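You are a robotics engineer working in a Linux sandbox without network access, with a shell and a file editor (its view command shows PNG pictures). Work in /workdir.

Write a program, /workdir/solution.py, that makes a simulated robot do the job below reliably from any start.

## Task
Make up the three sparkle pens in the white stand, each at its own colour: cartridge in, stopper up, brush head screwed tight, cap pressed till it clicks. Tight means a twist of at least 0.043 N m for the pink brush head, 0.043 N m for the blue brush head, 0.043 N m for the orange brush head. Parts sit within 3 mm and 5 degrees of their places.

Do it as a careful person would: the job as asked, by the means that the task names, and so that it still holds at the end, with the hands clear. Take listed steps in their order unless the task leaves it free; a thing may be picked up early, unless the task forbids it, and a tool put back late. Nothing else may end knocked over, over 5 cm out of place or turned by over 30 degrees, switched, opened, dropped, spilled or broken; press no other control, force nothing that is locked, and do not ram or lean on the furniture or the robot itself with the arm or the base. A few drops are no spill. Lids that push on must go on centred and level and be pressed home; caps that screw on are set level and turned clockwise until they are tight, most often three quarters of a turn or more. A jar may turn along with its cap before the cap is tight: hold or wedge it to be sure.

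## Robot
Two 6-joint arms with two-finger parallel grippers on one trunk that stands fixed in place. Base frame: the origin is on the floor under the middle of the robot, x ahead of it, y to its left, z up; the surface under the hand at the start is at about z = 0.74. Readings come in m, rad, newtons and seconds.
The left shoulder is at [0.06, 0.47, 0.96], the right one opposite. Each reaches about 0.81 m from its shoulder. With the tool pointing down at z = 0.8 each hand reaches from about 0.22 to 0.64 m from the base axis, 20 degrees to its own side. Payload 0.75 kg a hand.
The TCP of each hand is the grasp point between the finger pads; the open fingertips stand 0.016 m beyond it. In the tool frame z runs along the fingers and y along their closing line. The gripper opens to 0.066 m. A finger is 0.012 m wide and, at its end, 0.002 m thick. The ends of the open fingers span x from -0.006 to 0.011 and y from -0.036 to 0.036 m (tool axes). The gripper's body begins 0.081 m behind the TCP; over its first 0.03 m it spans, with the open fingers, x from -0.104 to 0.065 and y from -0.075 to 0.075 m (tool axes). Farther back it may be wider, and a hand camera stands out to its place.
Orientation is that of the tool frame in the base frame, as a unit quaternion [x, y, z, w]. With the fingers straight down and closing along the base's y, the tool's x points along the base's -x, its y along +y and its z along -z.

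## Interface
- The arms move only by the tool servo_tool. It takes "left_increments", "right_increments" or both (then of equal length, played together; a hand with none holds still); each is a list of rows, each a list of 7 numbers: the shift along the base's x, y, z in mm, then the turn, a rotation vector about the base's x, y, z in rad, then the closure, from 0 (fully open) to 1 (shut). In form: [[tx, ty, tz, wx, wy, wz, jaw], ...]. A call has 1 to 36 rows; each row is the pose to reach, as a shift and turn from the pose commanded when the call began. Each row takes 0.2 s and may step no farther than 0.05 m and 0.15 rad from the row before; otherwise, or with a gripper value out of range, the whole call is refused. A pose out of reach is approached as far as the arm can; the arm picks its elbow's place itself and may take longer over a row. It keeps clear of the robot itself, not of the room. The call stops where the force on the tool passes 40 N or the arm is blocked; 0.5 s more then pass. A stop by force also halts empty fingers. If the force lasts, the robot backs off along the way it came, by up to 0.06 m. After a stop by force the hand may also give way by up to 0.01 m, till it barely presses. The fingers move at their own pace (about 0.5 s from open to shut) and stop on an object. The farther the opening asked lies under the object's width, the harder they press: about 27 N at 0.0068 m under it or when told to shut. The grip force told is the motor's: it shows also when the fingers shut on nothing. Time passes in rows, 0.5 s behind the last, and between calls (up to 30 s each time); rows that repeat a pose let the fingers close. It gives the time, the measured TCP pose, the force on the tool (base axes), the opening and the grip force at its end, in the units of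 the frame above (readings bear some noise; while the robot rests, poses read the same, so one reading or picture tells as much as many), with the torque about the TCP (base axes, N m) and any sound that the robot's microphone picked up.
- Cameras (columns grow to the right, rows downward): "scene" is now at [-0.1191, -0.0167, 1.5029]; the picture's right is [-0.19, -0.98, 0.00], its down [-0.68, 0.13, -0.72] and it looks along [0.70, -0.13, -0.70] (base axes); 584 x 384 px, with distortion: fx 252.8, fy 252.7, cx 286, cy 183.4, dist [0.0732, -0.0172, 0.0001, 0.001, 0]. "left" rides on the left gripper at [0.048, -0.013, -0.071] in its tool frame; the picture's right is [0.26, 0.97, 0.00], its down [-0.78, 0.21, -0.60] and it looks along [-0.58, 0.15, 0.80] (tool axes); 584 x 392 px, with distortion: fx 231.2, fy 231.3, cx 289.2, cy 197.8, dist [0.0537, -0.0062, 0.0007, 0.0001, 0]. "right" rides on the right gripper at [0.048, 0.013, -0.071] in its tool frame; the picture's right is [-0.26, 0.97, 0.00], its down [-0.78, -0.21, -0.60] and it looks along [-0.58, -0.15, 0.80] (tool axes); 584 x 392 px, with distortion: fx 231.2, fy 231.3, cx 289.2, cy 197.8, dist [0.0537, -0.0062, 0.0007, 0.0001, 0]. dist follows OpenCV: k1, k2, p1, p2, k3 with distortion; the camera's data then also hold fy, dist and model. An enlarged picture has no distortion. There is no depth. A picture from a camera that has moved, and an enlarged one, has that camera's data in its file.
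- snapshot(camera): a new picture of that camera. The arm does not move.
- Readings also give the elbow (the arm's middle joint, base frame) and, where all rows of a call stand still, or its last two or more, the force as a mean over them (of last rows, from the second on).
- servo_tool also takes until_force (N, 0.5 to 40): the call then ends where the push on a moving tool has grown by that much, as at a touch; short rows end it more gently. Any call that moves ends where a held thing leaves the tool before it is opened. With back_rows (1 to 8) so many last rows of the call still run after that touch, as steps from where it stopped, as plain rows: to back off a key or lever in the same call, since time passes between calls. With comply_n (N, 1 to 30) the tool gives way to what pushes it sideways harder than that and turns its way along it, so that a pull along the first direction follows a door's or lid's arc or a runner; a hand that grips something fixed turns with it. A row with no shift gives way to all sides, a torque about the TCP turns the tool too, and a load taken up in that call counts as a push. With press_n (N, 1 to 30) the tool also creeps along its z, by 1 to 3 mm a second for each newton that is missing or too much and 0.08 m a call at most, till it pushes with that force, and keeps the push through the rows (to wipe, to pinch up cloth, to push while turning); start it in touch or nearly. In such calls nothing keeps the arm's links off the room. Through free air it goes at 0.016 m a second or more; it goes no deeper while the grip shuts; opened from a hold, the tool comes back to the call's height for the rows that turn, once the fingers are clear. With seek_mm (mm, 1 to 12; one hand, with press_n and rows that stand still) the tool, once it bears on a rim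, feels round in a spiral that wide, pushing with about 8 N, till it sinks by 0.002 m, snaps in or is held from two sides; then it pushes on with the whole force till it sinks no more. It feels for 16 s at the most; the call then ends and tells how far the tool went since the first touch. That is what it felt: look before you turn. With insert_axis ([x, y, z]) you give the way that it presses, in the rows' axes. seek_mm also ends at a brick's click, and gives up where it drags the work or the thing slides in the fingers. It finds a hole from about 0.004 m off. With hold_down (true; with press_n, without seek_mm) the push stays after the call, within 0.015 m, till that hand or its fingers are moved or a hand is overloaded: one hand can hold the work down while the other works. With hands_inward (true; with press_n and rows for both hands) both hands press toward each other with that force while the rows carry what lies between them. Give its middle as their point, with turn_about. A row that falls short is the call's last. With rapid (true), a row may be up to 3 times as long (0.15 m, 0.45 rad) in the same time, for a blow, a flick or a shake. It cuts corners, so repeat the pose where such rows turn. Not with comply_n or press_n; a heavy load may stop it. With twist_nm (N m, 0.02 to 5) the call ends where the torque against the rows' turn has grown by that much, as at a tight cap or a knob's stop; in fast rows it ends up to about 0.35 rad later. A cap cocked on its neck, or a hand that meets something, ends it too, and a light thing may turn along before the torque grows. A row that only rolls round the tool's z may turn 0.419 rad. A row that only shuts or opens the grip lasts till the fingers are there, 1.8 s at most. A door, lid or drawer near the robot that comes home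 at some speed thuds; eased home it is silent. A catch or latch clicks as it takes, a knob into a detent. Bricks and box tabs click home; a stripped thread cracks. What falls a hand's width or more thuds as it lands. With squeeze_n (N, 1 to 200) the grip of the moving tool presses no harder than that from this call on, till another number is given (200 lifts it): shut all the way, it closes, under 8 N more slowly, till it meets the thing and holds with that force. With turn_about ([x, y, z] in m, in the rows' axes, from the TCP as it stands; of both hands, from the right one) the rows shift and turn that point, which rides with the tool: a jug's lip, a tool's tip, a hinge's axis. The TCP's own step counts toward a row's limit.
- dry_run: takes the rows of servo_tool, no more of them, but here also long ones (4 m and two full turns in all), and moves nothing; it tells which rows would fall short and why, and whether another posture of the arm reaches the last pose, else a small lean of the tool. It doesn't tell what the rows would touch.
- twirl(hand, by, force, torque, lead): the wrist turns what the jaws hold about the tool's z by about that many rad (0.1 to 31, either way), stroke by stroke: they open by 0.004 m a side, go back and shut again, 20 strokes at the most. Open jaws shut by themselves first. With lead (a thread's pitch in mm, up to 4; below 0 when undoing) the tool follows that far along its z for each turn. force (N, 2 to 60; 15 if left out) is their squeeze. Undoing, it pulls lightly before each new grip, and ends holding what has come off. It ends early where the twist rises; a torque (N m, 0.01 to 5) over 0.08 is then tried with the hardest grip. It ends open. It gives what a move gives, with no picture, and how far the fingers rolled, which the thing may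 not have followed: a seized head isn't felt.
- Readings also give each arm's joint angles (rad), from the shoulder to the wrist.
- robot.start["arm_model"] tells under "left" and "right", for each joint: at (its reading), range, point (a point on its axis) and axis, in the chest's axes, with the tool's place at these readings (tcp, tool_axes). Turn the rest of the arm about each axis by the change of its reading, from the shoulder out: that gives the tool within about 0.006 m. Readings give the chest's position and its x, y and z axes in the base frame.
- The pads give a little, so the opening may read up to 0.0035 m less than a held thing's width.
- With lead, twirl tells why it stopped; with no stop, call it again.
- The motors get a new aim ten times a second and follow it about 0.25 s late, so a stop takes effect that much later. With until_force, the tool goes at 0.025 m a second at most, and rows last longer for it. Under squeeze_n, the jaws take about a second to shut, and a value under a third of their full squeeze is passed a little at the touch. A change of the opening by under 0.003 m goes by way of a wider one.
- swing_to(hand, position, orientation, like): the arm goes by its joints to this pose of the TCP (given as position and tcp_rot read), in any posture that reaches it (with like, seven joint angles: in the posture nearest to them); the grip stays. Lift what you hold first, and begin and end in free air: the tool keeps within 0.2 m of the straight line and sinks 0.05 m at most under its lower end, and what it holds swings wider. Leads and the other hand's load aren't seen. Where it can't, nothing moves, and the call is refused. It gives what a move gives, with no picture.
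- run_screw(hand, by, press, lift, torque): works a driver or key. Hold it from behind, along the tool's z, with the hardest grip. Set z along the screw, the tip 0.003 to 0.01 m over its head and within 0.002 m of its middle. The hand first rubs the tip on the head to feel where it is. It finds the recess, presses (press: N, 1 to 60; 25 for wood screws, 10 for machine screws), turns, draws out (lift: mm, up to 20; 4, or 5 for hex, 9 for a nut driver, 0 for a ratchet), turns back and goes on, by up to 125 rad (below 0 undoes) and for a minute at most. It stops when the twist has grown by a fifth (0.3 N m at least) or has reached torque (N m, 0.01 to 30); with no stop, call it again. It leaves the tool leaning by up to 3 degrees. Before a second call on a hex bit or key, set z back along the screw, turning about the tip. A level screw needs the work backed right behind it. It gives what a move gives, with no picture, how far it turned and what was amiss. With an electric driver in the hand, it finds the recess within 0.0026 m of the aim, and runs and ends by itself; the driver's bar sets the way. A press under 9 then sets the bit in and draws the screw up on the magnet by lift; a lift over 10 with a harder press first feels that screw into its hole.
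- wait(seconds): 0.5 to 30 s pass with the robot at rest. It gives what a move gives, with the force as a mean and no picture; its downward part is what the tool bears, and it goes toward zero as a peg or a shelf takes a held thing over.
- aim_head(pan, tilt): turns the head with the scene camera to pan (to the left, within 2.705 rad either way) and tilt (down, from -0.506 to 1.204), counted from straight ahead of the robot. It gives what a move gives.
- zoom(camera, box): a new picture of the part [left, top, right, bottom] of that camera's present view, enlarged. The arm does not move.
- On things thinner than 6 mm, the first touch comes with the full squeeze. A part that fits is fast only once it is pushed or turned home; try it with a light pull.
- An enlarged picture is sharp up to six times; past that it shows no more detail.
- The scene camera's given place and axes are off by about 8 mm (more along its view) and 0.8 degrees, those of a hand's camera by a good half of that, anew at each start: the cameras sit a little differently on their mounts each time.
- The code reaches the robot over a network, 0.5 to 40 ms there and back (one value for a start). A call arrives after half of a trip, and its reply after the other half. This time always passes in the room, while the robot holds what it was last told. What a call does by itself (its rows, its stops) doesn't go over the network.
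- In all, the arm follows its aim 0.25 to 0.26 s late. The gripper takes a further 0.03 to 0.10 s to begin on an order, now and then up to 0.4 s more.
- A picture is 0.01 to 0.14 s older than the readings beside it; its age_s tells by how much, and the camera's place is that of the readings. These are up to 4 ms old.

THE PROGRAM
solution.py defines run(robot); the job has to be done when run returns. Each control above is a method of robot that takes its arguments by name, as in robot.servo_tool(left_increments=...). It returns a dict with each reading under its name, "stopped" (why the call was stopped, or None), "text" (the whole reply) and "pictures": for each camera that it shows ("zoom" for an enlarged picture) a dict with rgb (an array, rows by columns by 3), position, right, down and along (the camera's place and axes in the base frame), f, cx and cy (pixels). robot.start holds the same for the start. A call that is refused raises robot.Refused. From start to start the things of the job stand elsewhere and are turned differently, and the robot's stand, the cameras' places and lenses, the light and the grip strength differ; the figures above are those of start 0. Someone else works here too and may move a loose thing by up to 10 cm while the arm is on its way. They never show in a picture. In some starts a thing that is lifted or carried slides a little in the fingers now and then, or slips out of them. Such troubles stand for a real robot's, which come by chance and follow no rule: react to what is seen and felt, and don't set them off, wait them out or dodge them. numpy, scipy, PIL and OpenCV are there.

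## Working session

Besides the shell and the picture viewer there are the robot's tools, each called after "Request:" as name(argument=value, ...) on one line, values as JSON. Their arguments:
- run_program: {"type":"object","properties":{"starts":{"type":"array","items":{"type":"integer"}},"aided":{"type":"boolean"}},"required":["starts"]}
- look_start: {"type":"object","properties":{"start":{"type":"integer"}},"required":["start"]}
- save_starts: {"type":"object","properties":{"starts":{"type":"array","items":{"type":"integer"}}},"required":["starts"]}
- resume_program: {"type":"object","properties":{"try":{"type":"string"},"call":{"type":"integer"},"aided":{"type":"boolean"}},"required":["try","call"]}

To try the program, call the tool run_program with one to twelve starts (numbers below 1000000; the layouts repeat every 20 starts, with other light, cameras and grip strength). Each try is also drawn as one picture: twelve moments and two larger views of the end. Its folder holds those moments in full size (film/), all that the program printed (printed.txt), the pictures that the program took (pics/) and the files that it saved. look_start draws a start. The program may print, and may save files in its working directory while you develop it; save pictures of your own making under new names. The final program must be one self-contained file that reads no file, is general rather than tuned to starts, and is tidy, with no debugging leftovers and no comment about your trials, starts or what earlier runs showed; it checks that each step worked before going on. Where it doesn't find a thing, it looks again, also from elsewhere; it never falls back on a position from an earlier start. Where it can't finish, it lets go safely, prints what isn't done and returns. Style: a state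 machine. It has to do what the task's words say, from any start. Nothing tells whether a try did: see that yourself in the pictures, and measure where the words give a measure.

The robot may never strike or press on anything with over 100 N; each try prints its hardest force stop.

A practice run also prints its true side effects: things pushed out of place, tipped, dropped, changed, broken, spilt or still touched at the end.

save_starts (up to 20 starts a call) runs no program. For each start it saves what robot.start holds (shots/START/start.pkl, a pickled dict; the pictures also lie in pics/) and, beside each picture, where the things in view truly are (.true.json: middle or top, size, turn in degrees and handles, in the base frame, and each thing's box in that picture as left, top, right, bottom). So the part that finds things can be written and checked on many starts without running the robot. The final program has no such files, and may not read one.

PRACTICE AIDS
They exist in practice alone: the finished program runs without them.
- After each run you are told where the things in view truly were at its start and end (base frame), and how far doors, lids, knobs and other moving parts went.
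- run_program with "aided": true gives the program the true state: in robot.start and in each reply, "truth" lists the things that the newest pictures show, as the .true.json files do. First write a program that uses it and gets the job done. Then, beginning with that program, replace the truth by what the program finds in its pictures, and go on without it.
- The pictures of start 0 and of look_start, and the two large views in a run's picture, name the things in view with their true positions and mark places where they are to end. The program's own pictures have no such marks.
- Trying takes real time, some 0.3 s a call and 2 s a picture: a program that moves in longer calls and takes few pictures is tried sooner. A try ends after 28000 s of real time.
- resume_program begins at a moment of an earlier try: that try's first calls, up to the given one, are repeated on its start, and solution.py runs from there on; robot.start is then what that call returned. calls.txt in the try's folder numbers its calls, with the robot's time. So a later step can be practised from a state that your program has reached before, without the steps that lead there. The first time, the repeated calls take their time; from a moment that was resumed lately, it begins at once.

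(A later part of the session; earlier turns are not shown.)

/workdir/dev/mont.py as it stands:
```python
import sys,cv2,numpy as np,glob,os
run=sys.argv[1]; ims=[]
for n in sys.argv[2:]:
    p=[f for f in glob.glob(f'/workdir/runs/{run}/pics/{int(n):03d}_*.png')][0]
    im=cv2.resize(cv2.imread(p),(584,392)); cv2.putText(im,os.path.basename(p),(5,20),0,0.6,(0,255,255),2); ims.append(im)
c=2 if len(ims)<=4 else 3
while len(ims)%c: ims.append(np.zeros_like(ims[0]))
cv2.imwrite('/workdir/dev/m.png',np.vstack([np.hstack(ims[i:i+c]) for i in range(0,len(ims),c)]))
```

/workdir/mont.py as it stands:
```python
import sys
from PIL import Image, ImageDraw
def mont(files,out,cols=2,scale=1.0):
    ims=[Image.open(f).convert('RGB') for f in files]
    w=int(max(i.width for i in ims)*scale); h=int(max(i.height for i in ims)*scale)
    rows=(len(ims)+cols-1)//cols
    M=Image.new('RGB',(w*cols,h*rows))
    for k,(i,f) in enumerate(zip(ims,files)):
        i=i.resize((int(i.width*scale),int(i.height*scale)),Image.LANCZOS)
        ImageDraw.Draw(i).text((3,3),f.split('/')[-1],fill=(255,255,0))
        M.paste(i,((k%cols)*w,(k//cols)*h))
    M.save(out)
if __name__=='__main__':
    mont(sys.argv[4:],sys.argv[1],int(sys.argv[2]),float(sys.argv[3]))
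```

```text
truly, parts that move: red mailer right front ear turns from 90 (shut) to 0 (open) degrees: -0 at the start, -0 to -0 on the way, -0 at the end; red mailer right wall top turns from 90 (shut) to 0 (open) degrees: 0 at the start, 0 to 0 on the way, 0 at the end; red mailer right outer wall turns from 90 (shut) to 0 (open) degrees: -0 at the start, -0 to -0 on the way, -0 at the end; red mailer right inner wall turns from 90 (shut) to 0 (open) degrees: 0 at the start, 0 to 0 on the way, 0 at the end; red mailer right lid wing turns from 90 (shut) to 0 (open) degrees: 0 at the start, 0 to 0 on the way, 0 at the end; red mailer front wall turns from 90 (shut) to 0 (open) degrees: 0 at the start, 0 to 0 on the way, 0 at the end
orange barrel: in place
blue barrel: in place
pink barrel: in place
orange cartridge: in place
blue cartridge: in place
pink cartridge: in place
pink head: in place
blue head: in place
orange head: in place
pink cap: in place
blue cap: in place
orange cap: in place
All three pens are made up.

start 247: the program ran to its end; ended at 1832 s after 1425 calls; force stops 0; side effects: none; picture: runs/045_start247/film.png
truly, at the start (base frame, m): pink pen barrel middle [0.47, 0.18, 0.797], turned -90.0 degrees; pink ink cartridge middle [0.34, 0.125, 0.793], turned -90.0 degrees; blue pen barrel middle [0.47, 0.125, 0.797], turned -76.0 degrees; blue ink cartridge middle [0.34, 0.235, 0.793], turned -90.0 degrees; orange pen barrel middle [0.47, 0.235, 0.797], turned -110.0 degrees; orange ink cartridge middle [0.34, 0.18, 0.793], turned -90.0 degrees; pink brush head middle [0.47, -0.366, 0.776], turned 33.0 degrees; pink brush cap middle [0.418, -0.225, 0.77], turned 1.0 degrees; blue brush head middle [0.458, -0.194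, 0.776], turned 21.0 degrees; blue brush cap middle [0.398, -0.341, 0.77], turned 172.0 degrees; orange brush head middle [0.468, -0.274, 0.776], turned 91.0 degrees; orange brush cap middle [0.416, -0.171, 0.77], turned 167.0 degrees; pen stand middle [0.44, -0.03, 0.767], turned -90.0 degrees; black project board middle [0.4, -0.03, 0.756], turned -90.0 degrees; sparkle pen leaflet middle [0.704, 0.057, 0.873], turned -90.0 degrees; address label middle [0.526, 0.41, 0.815], turned -90.0 degrees
truly, at the end (base frame, m): pink pen barrel middle [0.44, 0.021, 0.803], turned -90.0 degrees; blue pen barrel middle [0.44, -0.03, 0.803], turned -151.0 degrees; orange pen barrel middle [0.44, -0.08, 0.803], turned -30.0 degrees; pink brush head middle [0.44, 0.021, 0.864], turned 168.0 degrees; pink brush cap middle [0.44, 0.021, 0.878], turned -43.0 degrees; blue brush head middle [0.44, -0.03, 0.864], turned 6.0 degrees; blue brush cap middle [0.44, -0.03, 0.878], turned -9.0 degrees; orange brush head middle [0.44, -0.08, 0.864], turned -135.0 degrees; orange brush cap middle [0.44, -0.08, 0.878], turned 78.0 degrees; red mailer right front ear middle [0.275, 0.545, 0.741], turned to -0.0 degrees (shut 90.0, open 0.0); red mailer right outer wall middle [0.36, 0.537, 0.741], turned to -0.0 degrees (shut 90.0, open 0.0); red mailer right wall top middle [0.36, 0.504, 0.741], turned to 0.0 degrees (shut 90.0, open 0.0); red mailer front wall middle [0.274, 0.66, 0.741], turned to 0.0 degrees (shut 90.0, open 0.0); red mailer right inner wall middle [0.36, 0.472, 0.741], turned to 0.0 degrees (shut 90.0, open 0.0); red mailer middle [0.36, 0.66, 0.741], turned -90.0 degrees; red mailer right back ear middle [0.445, 0.545, 0.741], turned to 0.0 degrees (shut 90.0, open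 0.0)
truly, parts that move: red mailer right front ear turns from 90 (shut) to 0 (open) degrees: -0 at the start, -0 to -0 on the way, -0 at the end; red mailer right outer wall turns from 90 (shut) to 0 (open) degrees: -0 at the start, -0 to -0 on the way, -0 at the end; red mailer right wall top turns from 90 (shut) to 0 (open) degrees: 0 at the start, 0 to 0 on the way, 0 at the end; red mailer front wall turns from 90 (shut) to 0 (open) degrees: 0 at the start, 0 to 0 on the way, 0 at the end; red mailer right inner wall turns from 90 (shut) to 0 (open) degrees: 0 at the start, 0 to 0 on the way, 0 at the end; red mailer right back ear turns from 90 (shut) to 0 (open) degrees: 0 at the start, 0 to 0 on the way, 0 at the end
orange barrel: in place
blue barrel: in place
pink barrel: in place
orange cartridge: in place
blue cartridge: in place
pink cartridge: in place
pink head: in place
blue head: in place
orange head: in place
pink cap: in place
blue cap: in place
orange cap: in place
All three pens are made up.

start 252: the program ran to its end; ended at 1888 s after 1405 calls; force stops 0; side effects: none; picture: runs/045_start252/film.png
truly, at the start (base frame, m): pink pen barrel middle [0.52, 0.13, 0.797], turned -90.0 degrees; pink ink cartridge middle [0.39, 0.075, 0.793], turned -90.0 degrees; blue pen barrel middle [0.52, 0.075, 0.797], turned -76.0 degrees; blue ink cartridge middle [0.39, 0.185, 0.793], turned -90.0 degrees; orange pen barrel middle [0.52, 0.185, 0.797], turned -110.0 degrees; orange ink cartridge middle [0.39, 0.13, 0.793], turned -90.0 degrees; pink brush head middle [0.544, -0.323, 0.776], turned -143.0 degrees; pink brush cap middle [0.39, -0.29, 0.77], turned -90.0 degrees; blue brush head middle [0.437, -0.234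, 0.776], turned 80.0 degrees; blue brush cap middle [0.336, -0.372, 0.77], turned -174.0 degrees; orange brush head middle [0.562, -0.278, 0.776], turned -102.0 degrees; orange brush cap middle [0.381, -0.188, 0.77], turned 158.0 degrees; black project board middle [0.45, -0.08, 0.756], turned -90.0 degrees; pen stand middle [0.49, -0.08, 0.767], turned -90.0 degrees; address label middle [0.576, 0.36, 0.815], turned -90.0 degrees; sparkle pen leaflet middle [0.78, -0.104, 0.873], turned -97.0 degrees
truly, at the end (base frame, m): pink pen barrel middle [0.491, -0.029, 0.803], turned -90.0 degrees; blue pen barrel middle [0.49, -0.08, 0.803], turned -151.0 degrees; orange pen barrel middle [0.49, -0.13, 0.803], turned -91.0 degrees; pink brush head middle [0.491, -0.029, 0.864], turned 116.0 degrees; pink brush cap middle [0.491, -0.029, 0.878], turned 134.0 degrees; blue brush head middle [0.49, -0.08, 0.864], turned -121.0 degrees; blue brush cap middle [0.49, -0.08, 0.878], turned 67.0 degrees; orange brush head middle [0.49, -0.13, 0.864], turned 108.0 degrees; orange brush cap middle [0.49, -0.13, 0.878], turned -170.0 degrees; red mailer front wall middle [0.324, 0.61, 0.741], turned to 0.0 degrees (shut 90.0, open 0.0); red mailer right front ear middle [0.325, 0.495, 0.741], turned to -0.0 degrees (shut 90.0, open 0.0); red mailer middle [0.41, 0.61, 0.741], turned -90.0 degrees; red mailer right outer wall middle [0.41, 0.487, 0.741], turned to -0.0 degrees (shut 90.0, open 0.0); red mailer right wall top middle [0.41, 0.454, 0.741], turned to 0.0 degrees (shut 90.0, open 0.0); red mailer left front ear middle [0.325, 0.725, 0.741], turned to -0.0 degrees (shut 90.0, open 0.0); red mailer right inner wall middle [0.41, 0.422, 0.741], turned to 0.0 degrees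 (shut 90.0, open 0.0)
truly, parts that move: red mailer front wall turns from 90 (shut) to 0 (open) degrees: 0 at the start, 0 to 0 on the way, 0 at the end; red mailer right front ear turns from 90 (shut) to 0 (open) degrees: -0 at the start, -0 to -0 on the way, -0 at the end; red mailer right outer wall turns from 90 (shut) to 0 (open) degrees: -0 at the start, -0 to -0 on the way, -0 at the end; red mailer right inner wall turns from 90 (shut) to 0 (open) degrees: 0 at the start, 0 to 0 on the way, 0 at the end; red mailer right wall top turns from 90 (shut) to 0 (open) degrees: 0 at the start, 0 to 0 on the way, 0 at the end; red mailer left front ear turns from 90 (shut) to 0 (open) degrees: -0 at the start, -0 to -0 on the way, -0 at the end
orange barrel: in place
blue barrel: in place
pink barrel: in place
orange cartridge: in place
blue cartridge: in place
pink cartridge: in place
pink head: in place
blue head: in place
orange head: in place
pink cap: in place
blue cap: in place
orange cap: in place
All three pens are made up.
```

```bash
cd /workdir; cat > dev/t53.py <<'EOF'
import glob,re,cv2,numpy as np,os
ims=[]
for d in sorted(glob.glob('runs/045_*')):
    P=sorted(glob.glob(d+'/pics/*.png'),key=lambda p:int(os.path.basename(p).split('_')[0]))
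    names=[os.path.basename(p)[:-4].split('_') for p in P]
    # hand pictures between two surveys
    groups=[]
    for (n,c),p in zip(names,P):
        if c=='scene': groups.append([])
        elif c in('left','right') and groups: groups[-1].append(int(n))
    print(d,[len(g) for g in groups], [g for g in groups][7] if d.endswith('231') else '')
    im=cv2.resize(cv2.imread(P[-1]),(438,294)); cv2.putText(im,d[-3:],(5,20),0,0.7,(0,255,255),2); ims.append(im)
cv2.imwrite('dev/m1.png',np.vstack([np.hstack(ims[i:i+4]) for i in range(0,12,4)]))
EOF
python3 dev/t53.py; cmp solution.py dev/final_045.py && cmp solution.py runs/045_start231/solution.py && echo same
```

```text
runs/045_start223 [2, 10, 8, 7, 7, 7, 5, 5, 7, 7, 7, 5, 5, 5] 
runs/045_start224 [2, 10, 7, 9, 7, 5, 5, 5, 7, 7, 7, 5, 5, 5] 
runs/045_start225 [2, 10, 7, 7, 7, 5, 5, 5, 7, 7, 7, 5, 5, 5] 
runs/045_start226 [2, 10, 7, 7, 7, 5, 5, 5, 7, 7, 7, 5, 7, 5] 
runs/045_start228 [2, 10, 7, 7, 7, 5, 5, 7, 7, 7, 7, 5, 5, 5] 
runs/045_start229 [2, 10, 8, 7, 9, 5, 7, 5, 9, 7, 7, 5, 5, 5] 
runs/045_start230 [2, 10, 7, 7, 7, 5, 5, 5, 7, 7, 7, 5, 5, 5] 
runs/045_start231 [2, 10, 1, 7, 7, 7, 5, 5, 5, 9, 7, 7, 5, 5, 5] [450, 471, 474, 498, 502]
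runs/045_start232 [2, 10, 10, 7, 7, 5, 7, 5, 7, 7, 7, 5, 5, 5] 
runs/045_start238 [2, 10, 7, 7, 7, 5, 5, 5, 7, 7, 12, 5, 5, 5] 
runs/045_start247 [2, 10, 7, 7, 7, 5, 5, 5, 7, 7, 7, 5, 5, 5] 
runs/045_start252 [2, 10, 10, 7, 7, 5, 5, 5, 7, 7, 7, 5, 5, 5] 
same
```

View /workdir/dev/m1.png

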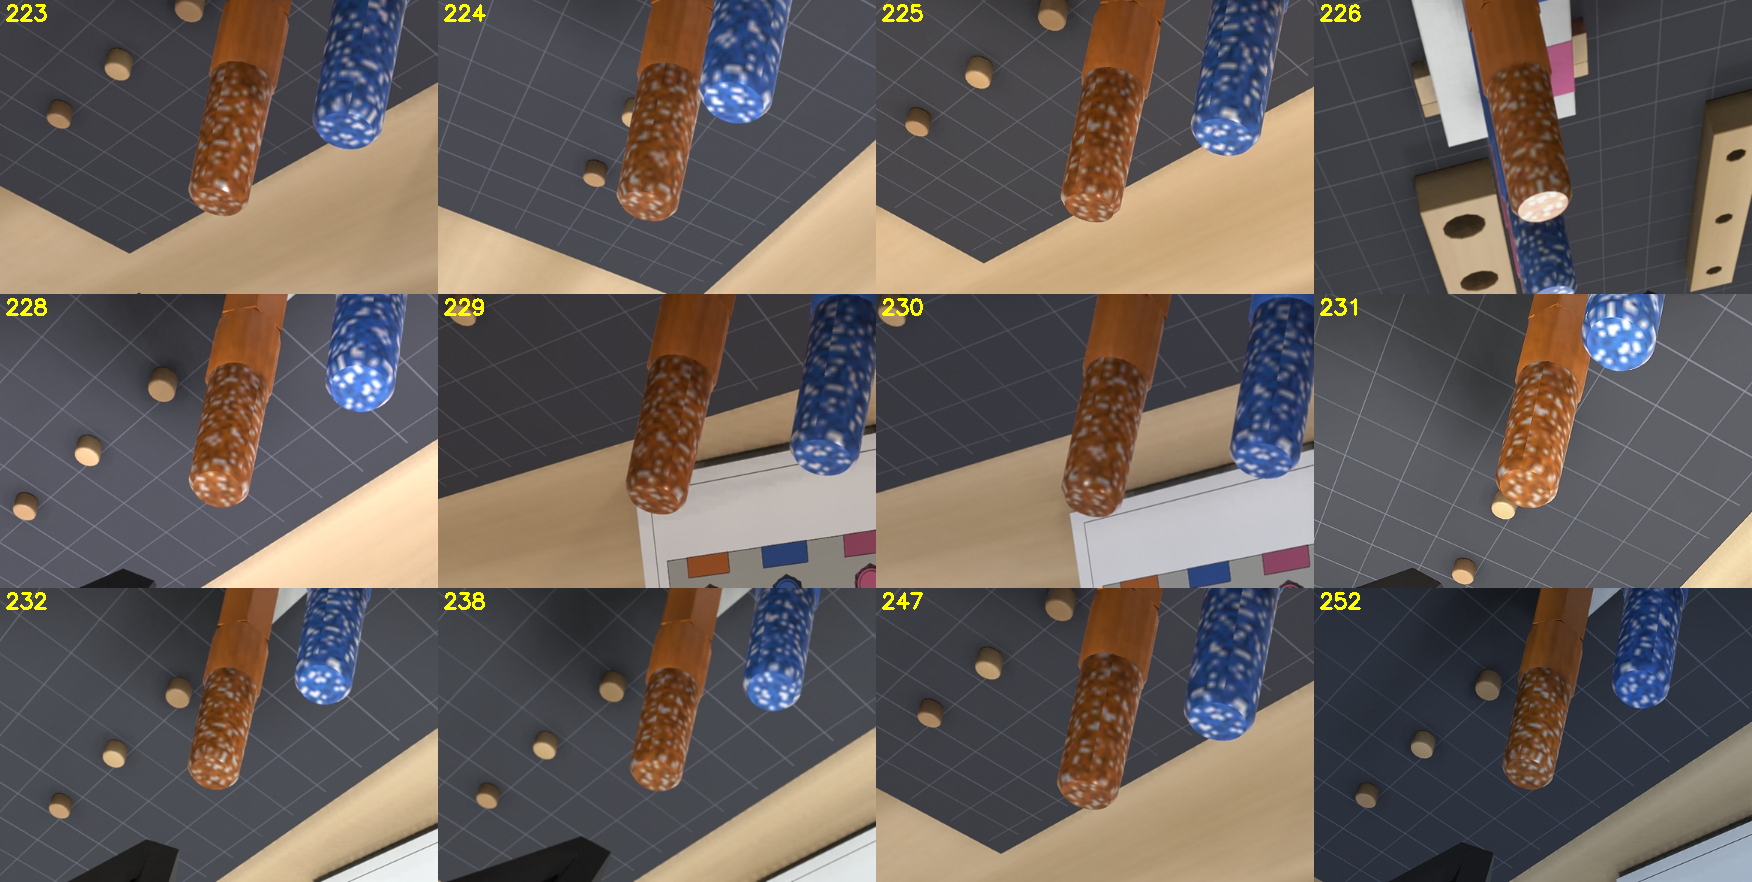

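```bash
cd /workdir; python3 - <<'EOF'
import glob,os,subprocess
d='runs/045_start231'
P=sorted(glob.glob(d+'/pics/*.png'),key=lambda p:int(os.path.basename(p).split('_')[0]))
groups=[]
for p in P:
    n,c=os.path.basename(p)[:-4].split('_')
    if c=='scene': groups.append([])
    elif c in('left','right') and groups: groups[-1].append(int(n))
print(groups[9],groups[12])
g,h=groups[9],groups[12]
subprocess.run(['python3','dev/mont.py','045_start231']+[str(n+1) for n in (g[1],g[3],g[-2],g[-1],h[-2],h[-1])])
EOF
```

```text
[601, 622, 625, 660, 663, 720, 723, 874, 877] [1324, 1344, 1347, 1371, 1374]
```

View /workdir/dev/m.png

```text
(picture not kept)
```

```bash
cd /workdir; grep -n "#" solution.py | grep -iE "start [0-9]|trial|run [0-9]|debug|todo|earlier|tried" ; grep -nE "open\(|pickle|truth|imwrite|np\.save|sleep" solution.py; grep -n "print(" solution.py; tail -4 solution.py
```

```text
1080:                print(f"{' '.join(self.part or ['setting up'])}: {trouble}")
1084:        print("Not done: " + ", ".join(missing) if missing else "All three pens are made up.")
1709:            print(f"{colour} {kind}: in place")


def run(robot):
    Job(robot).run()
```

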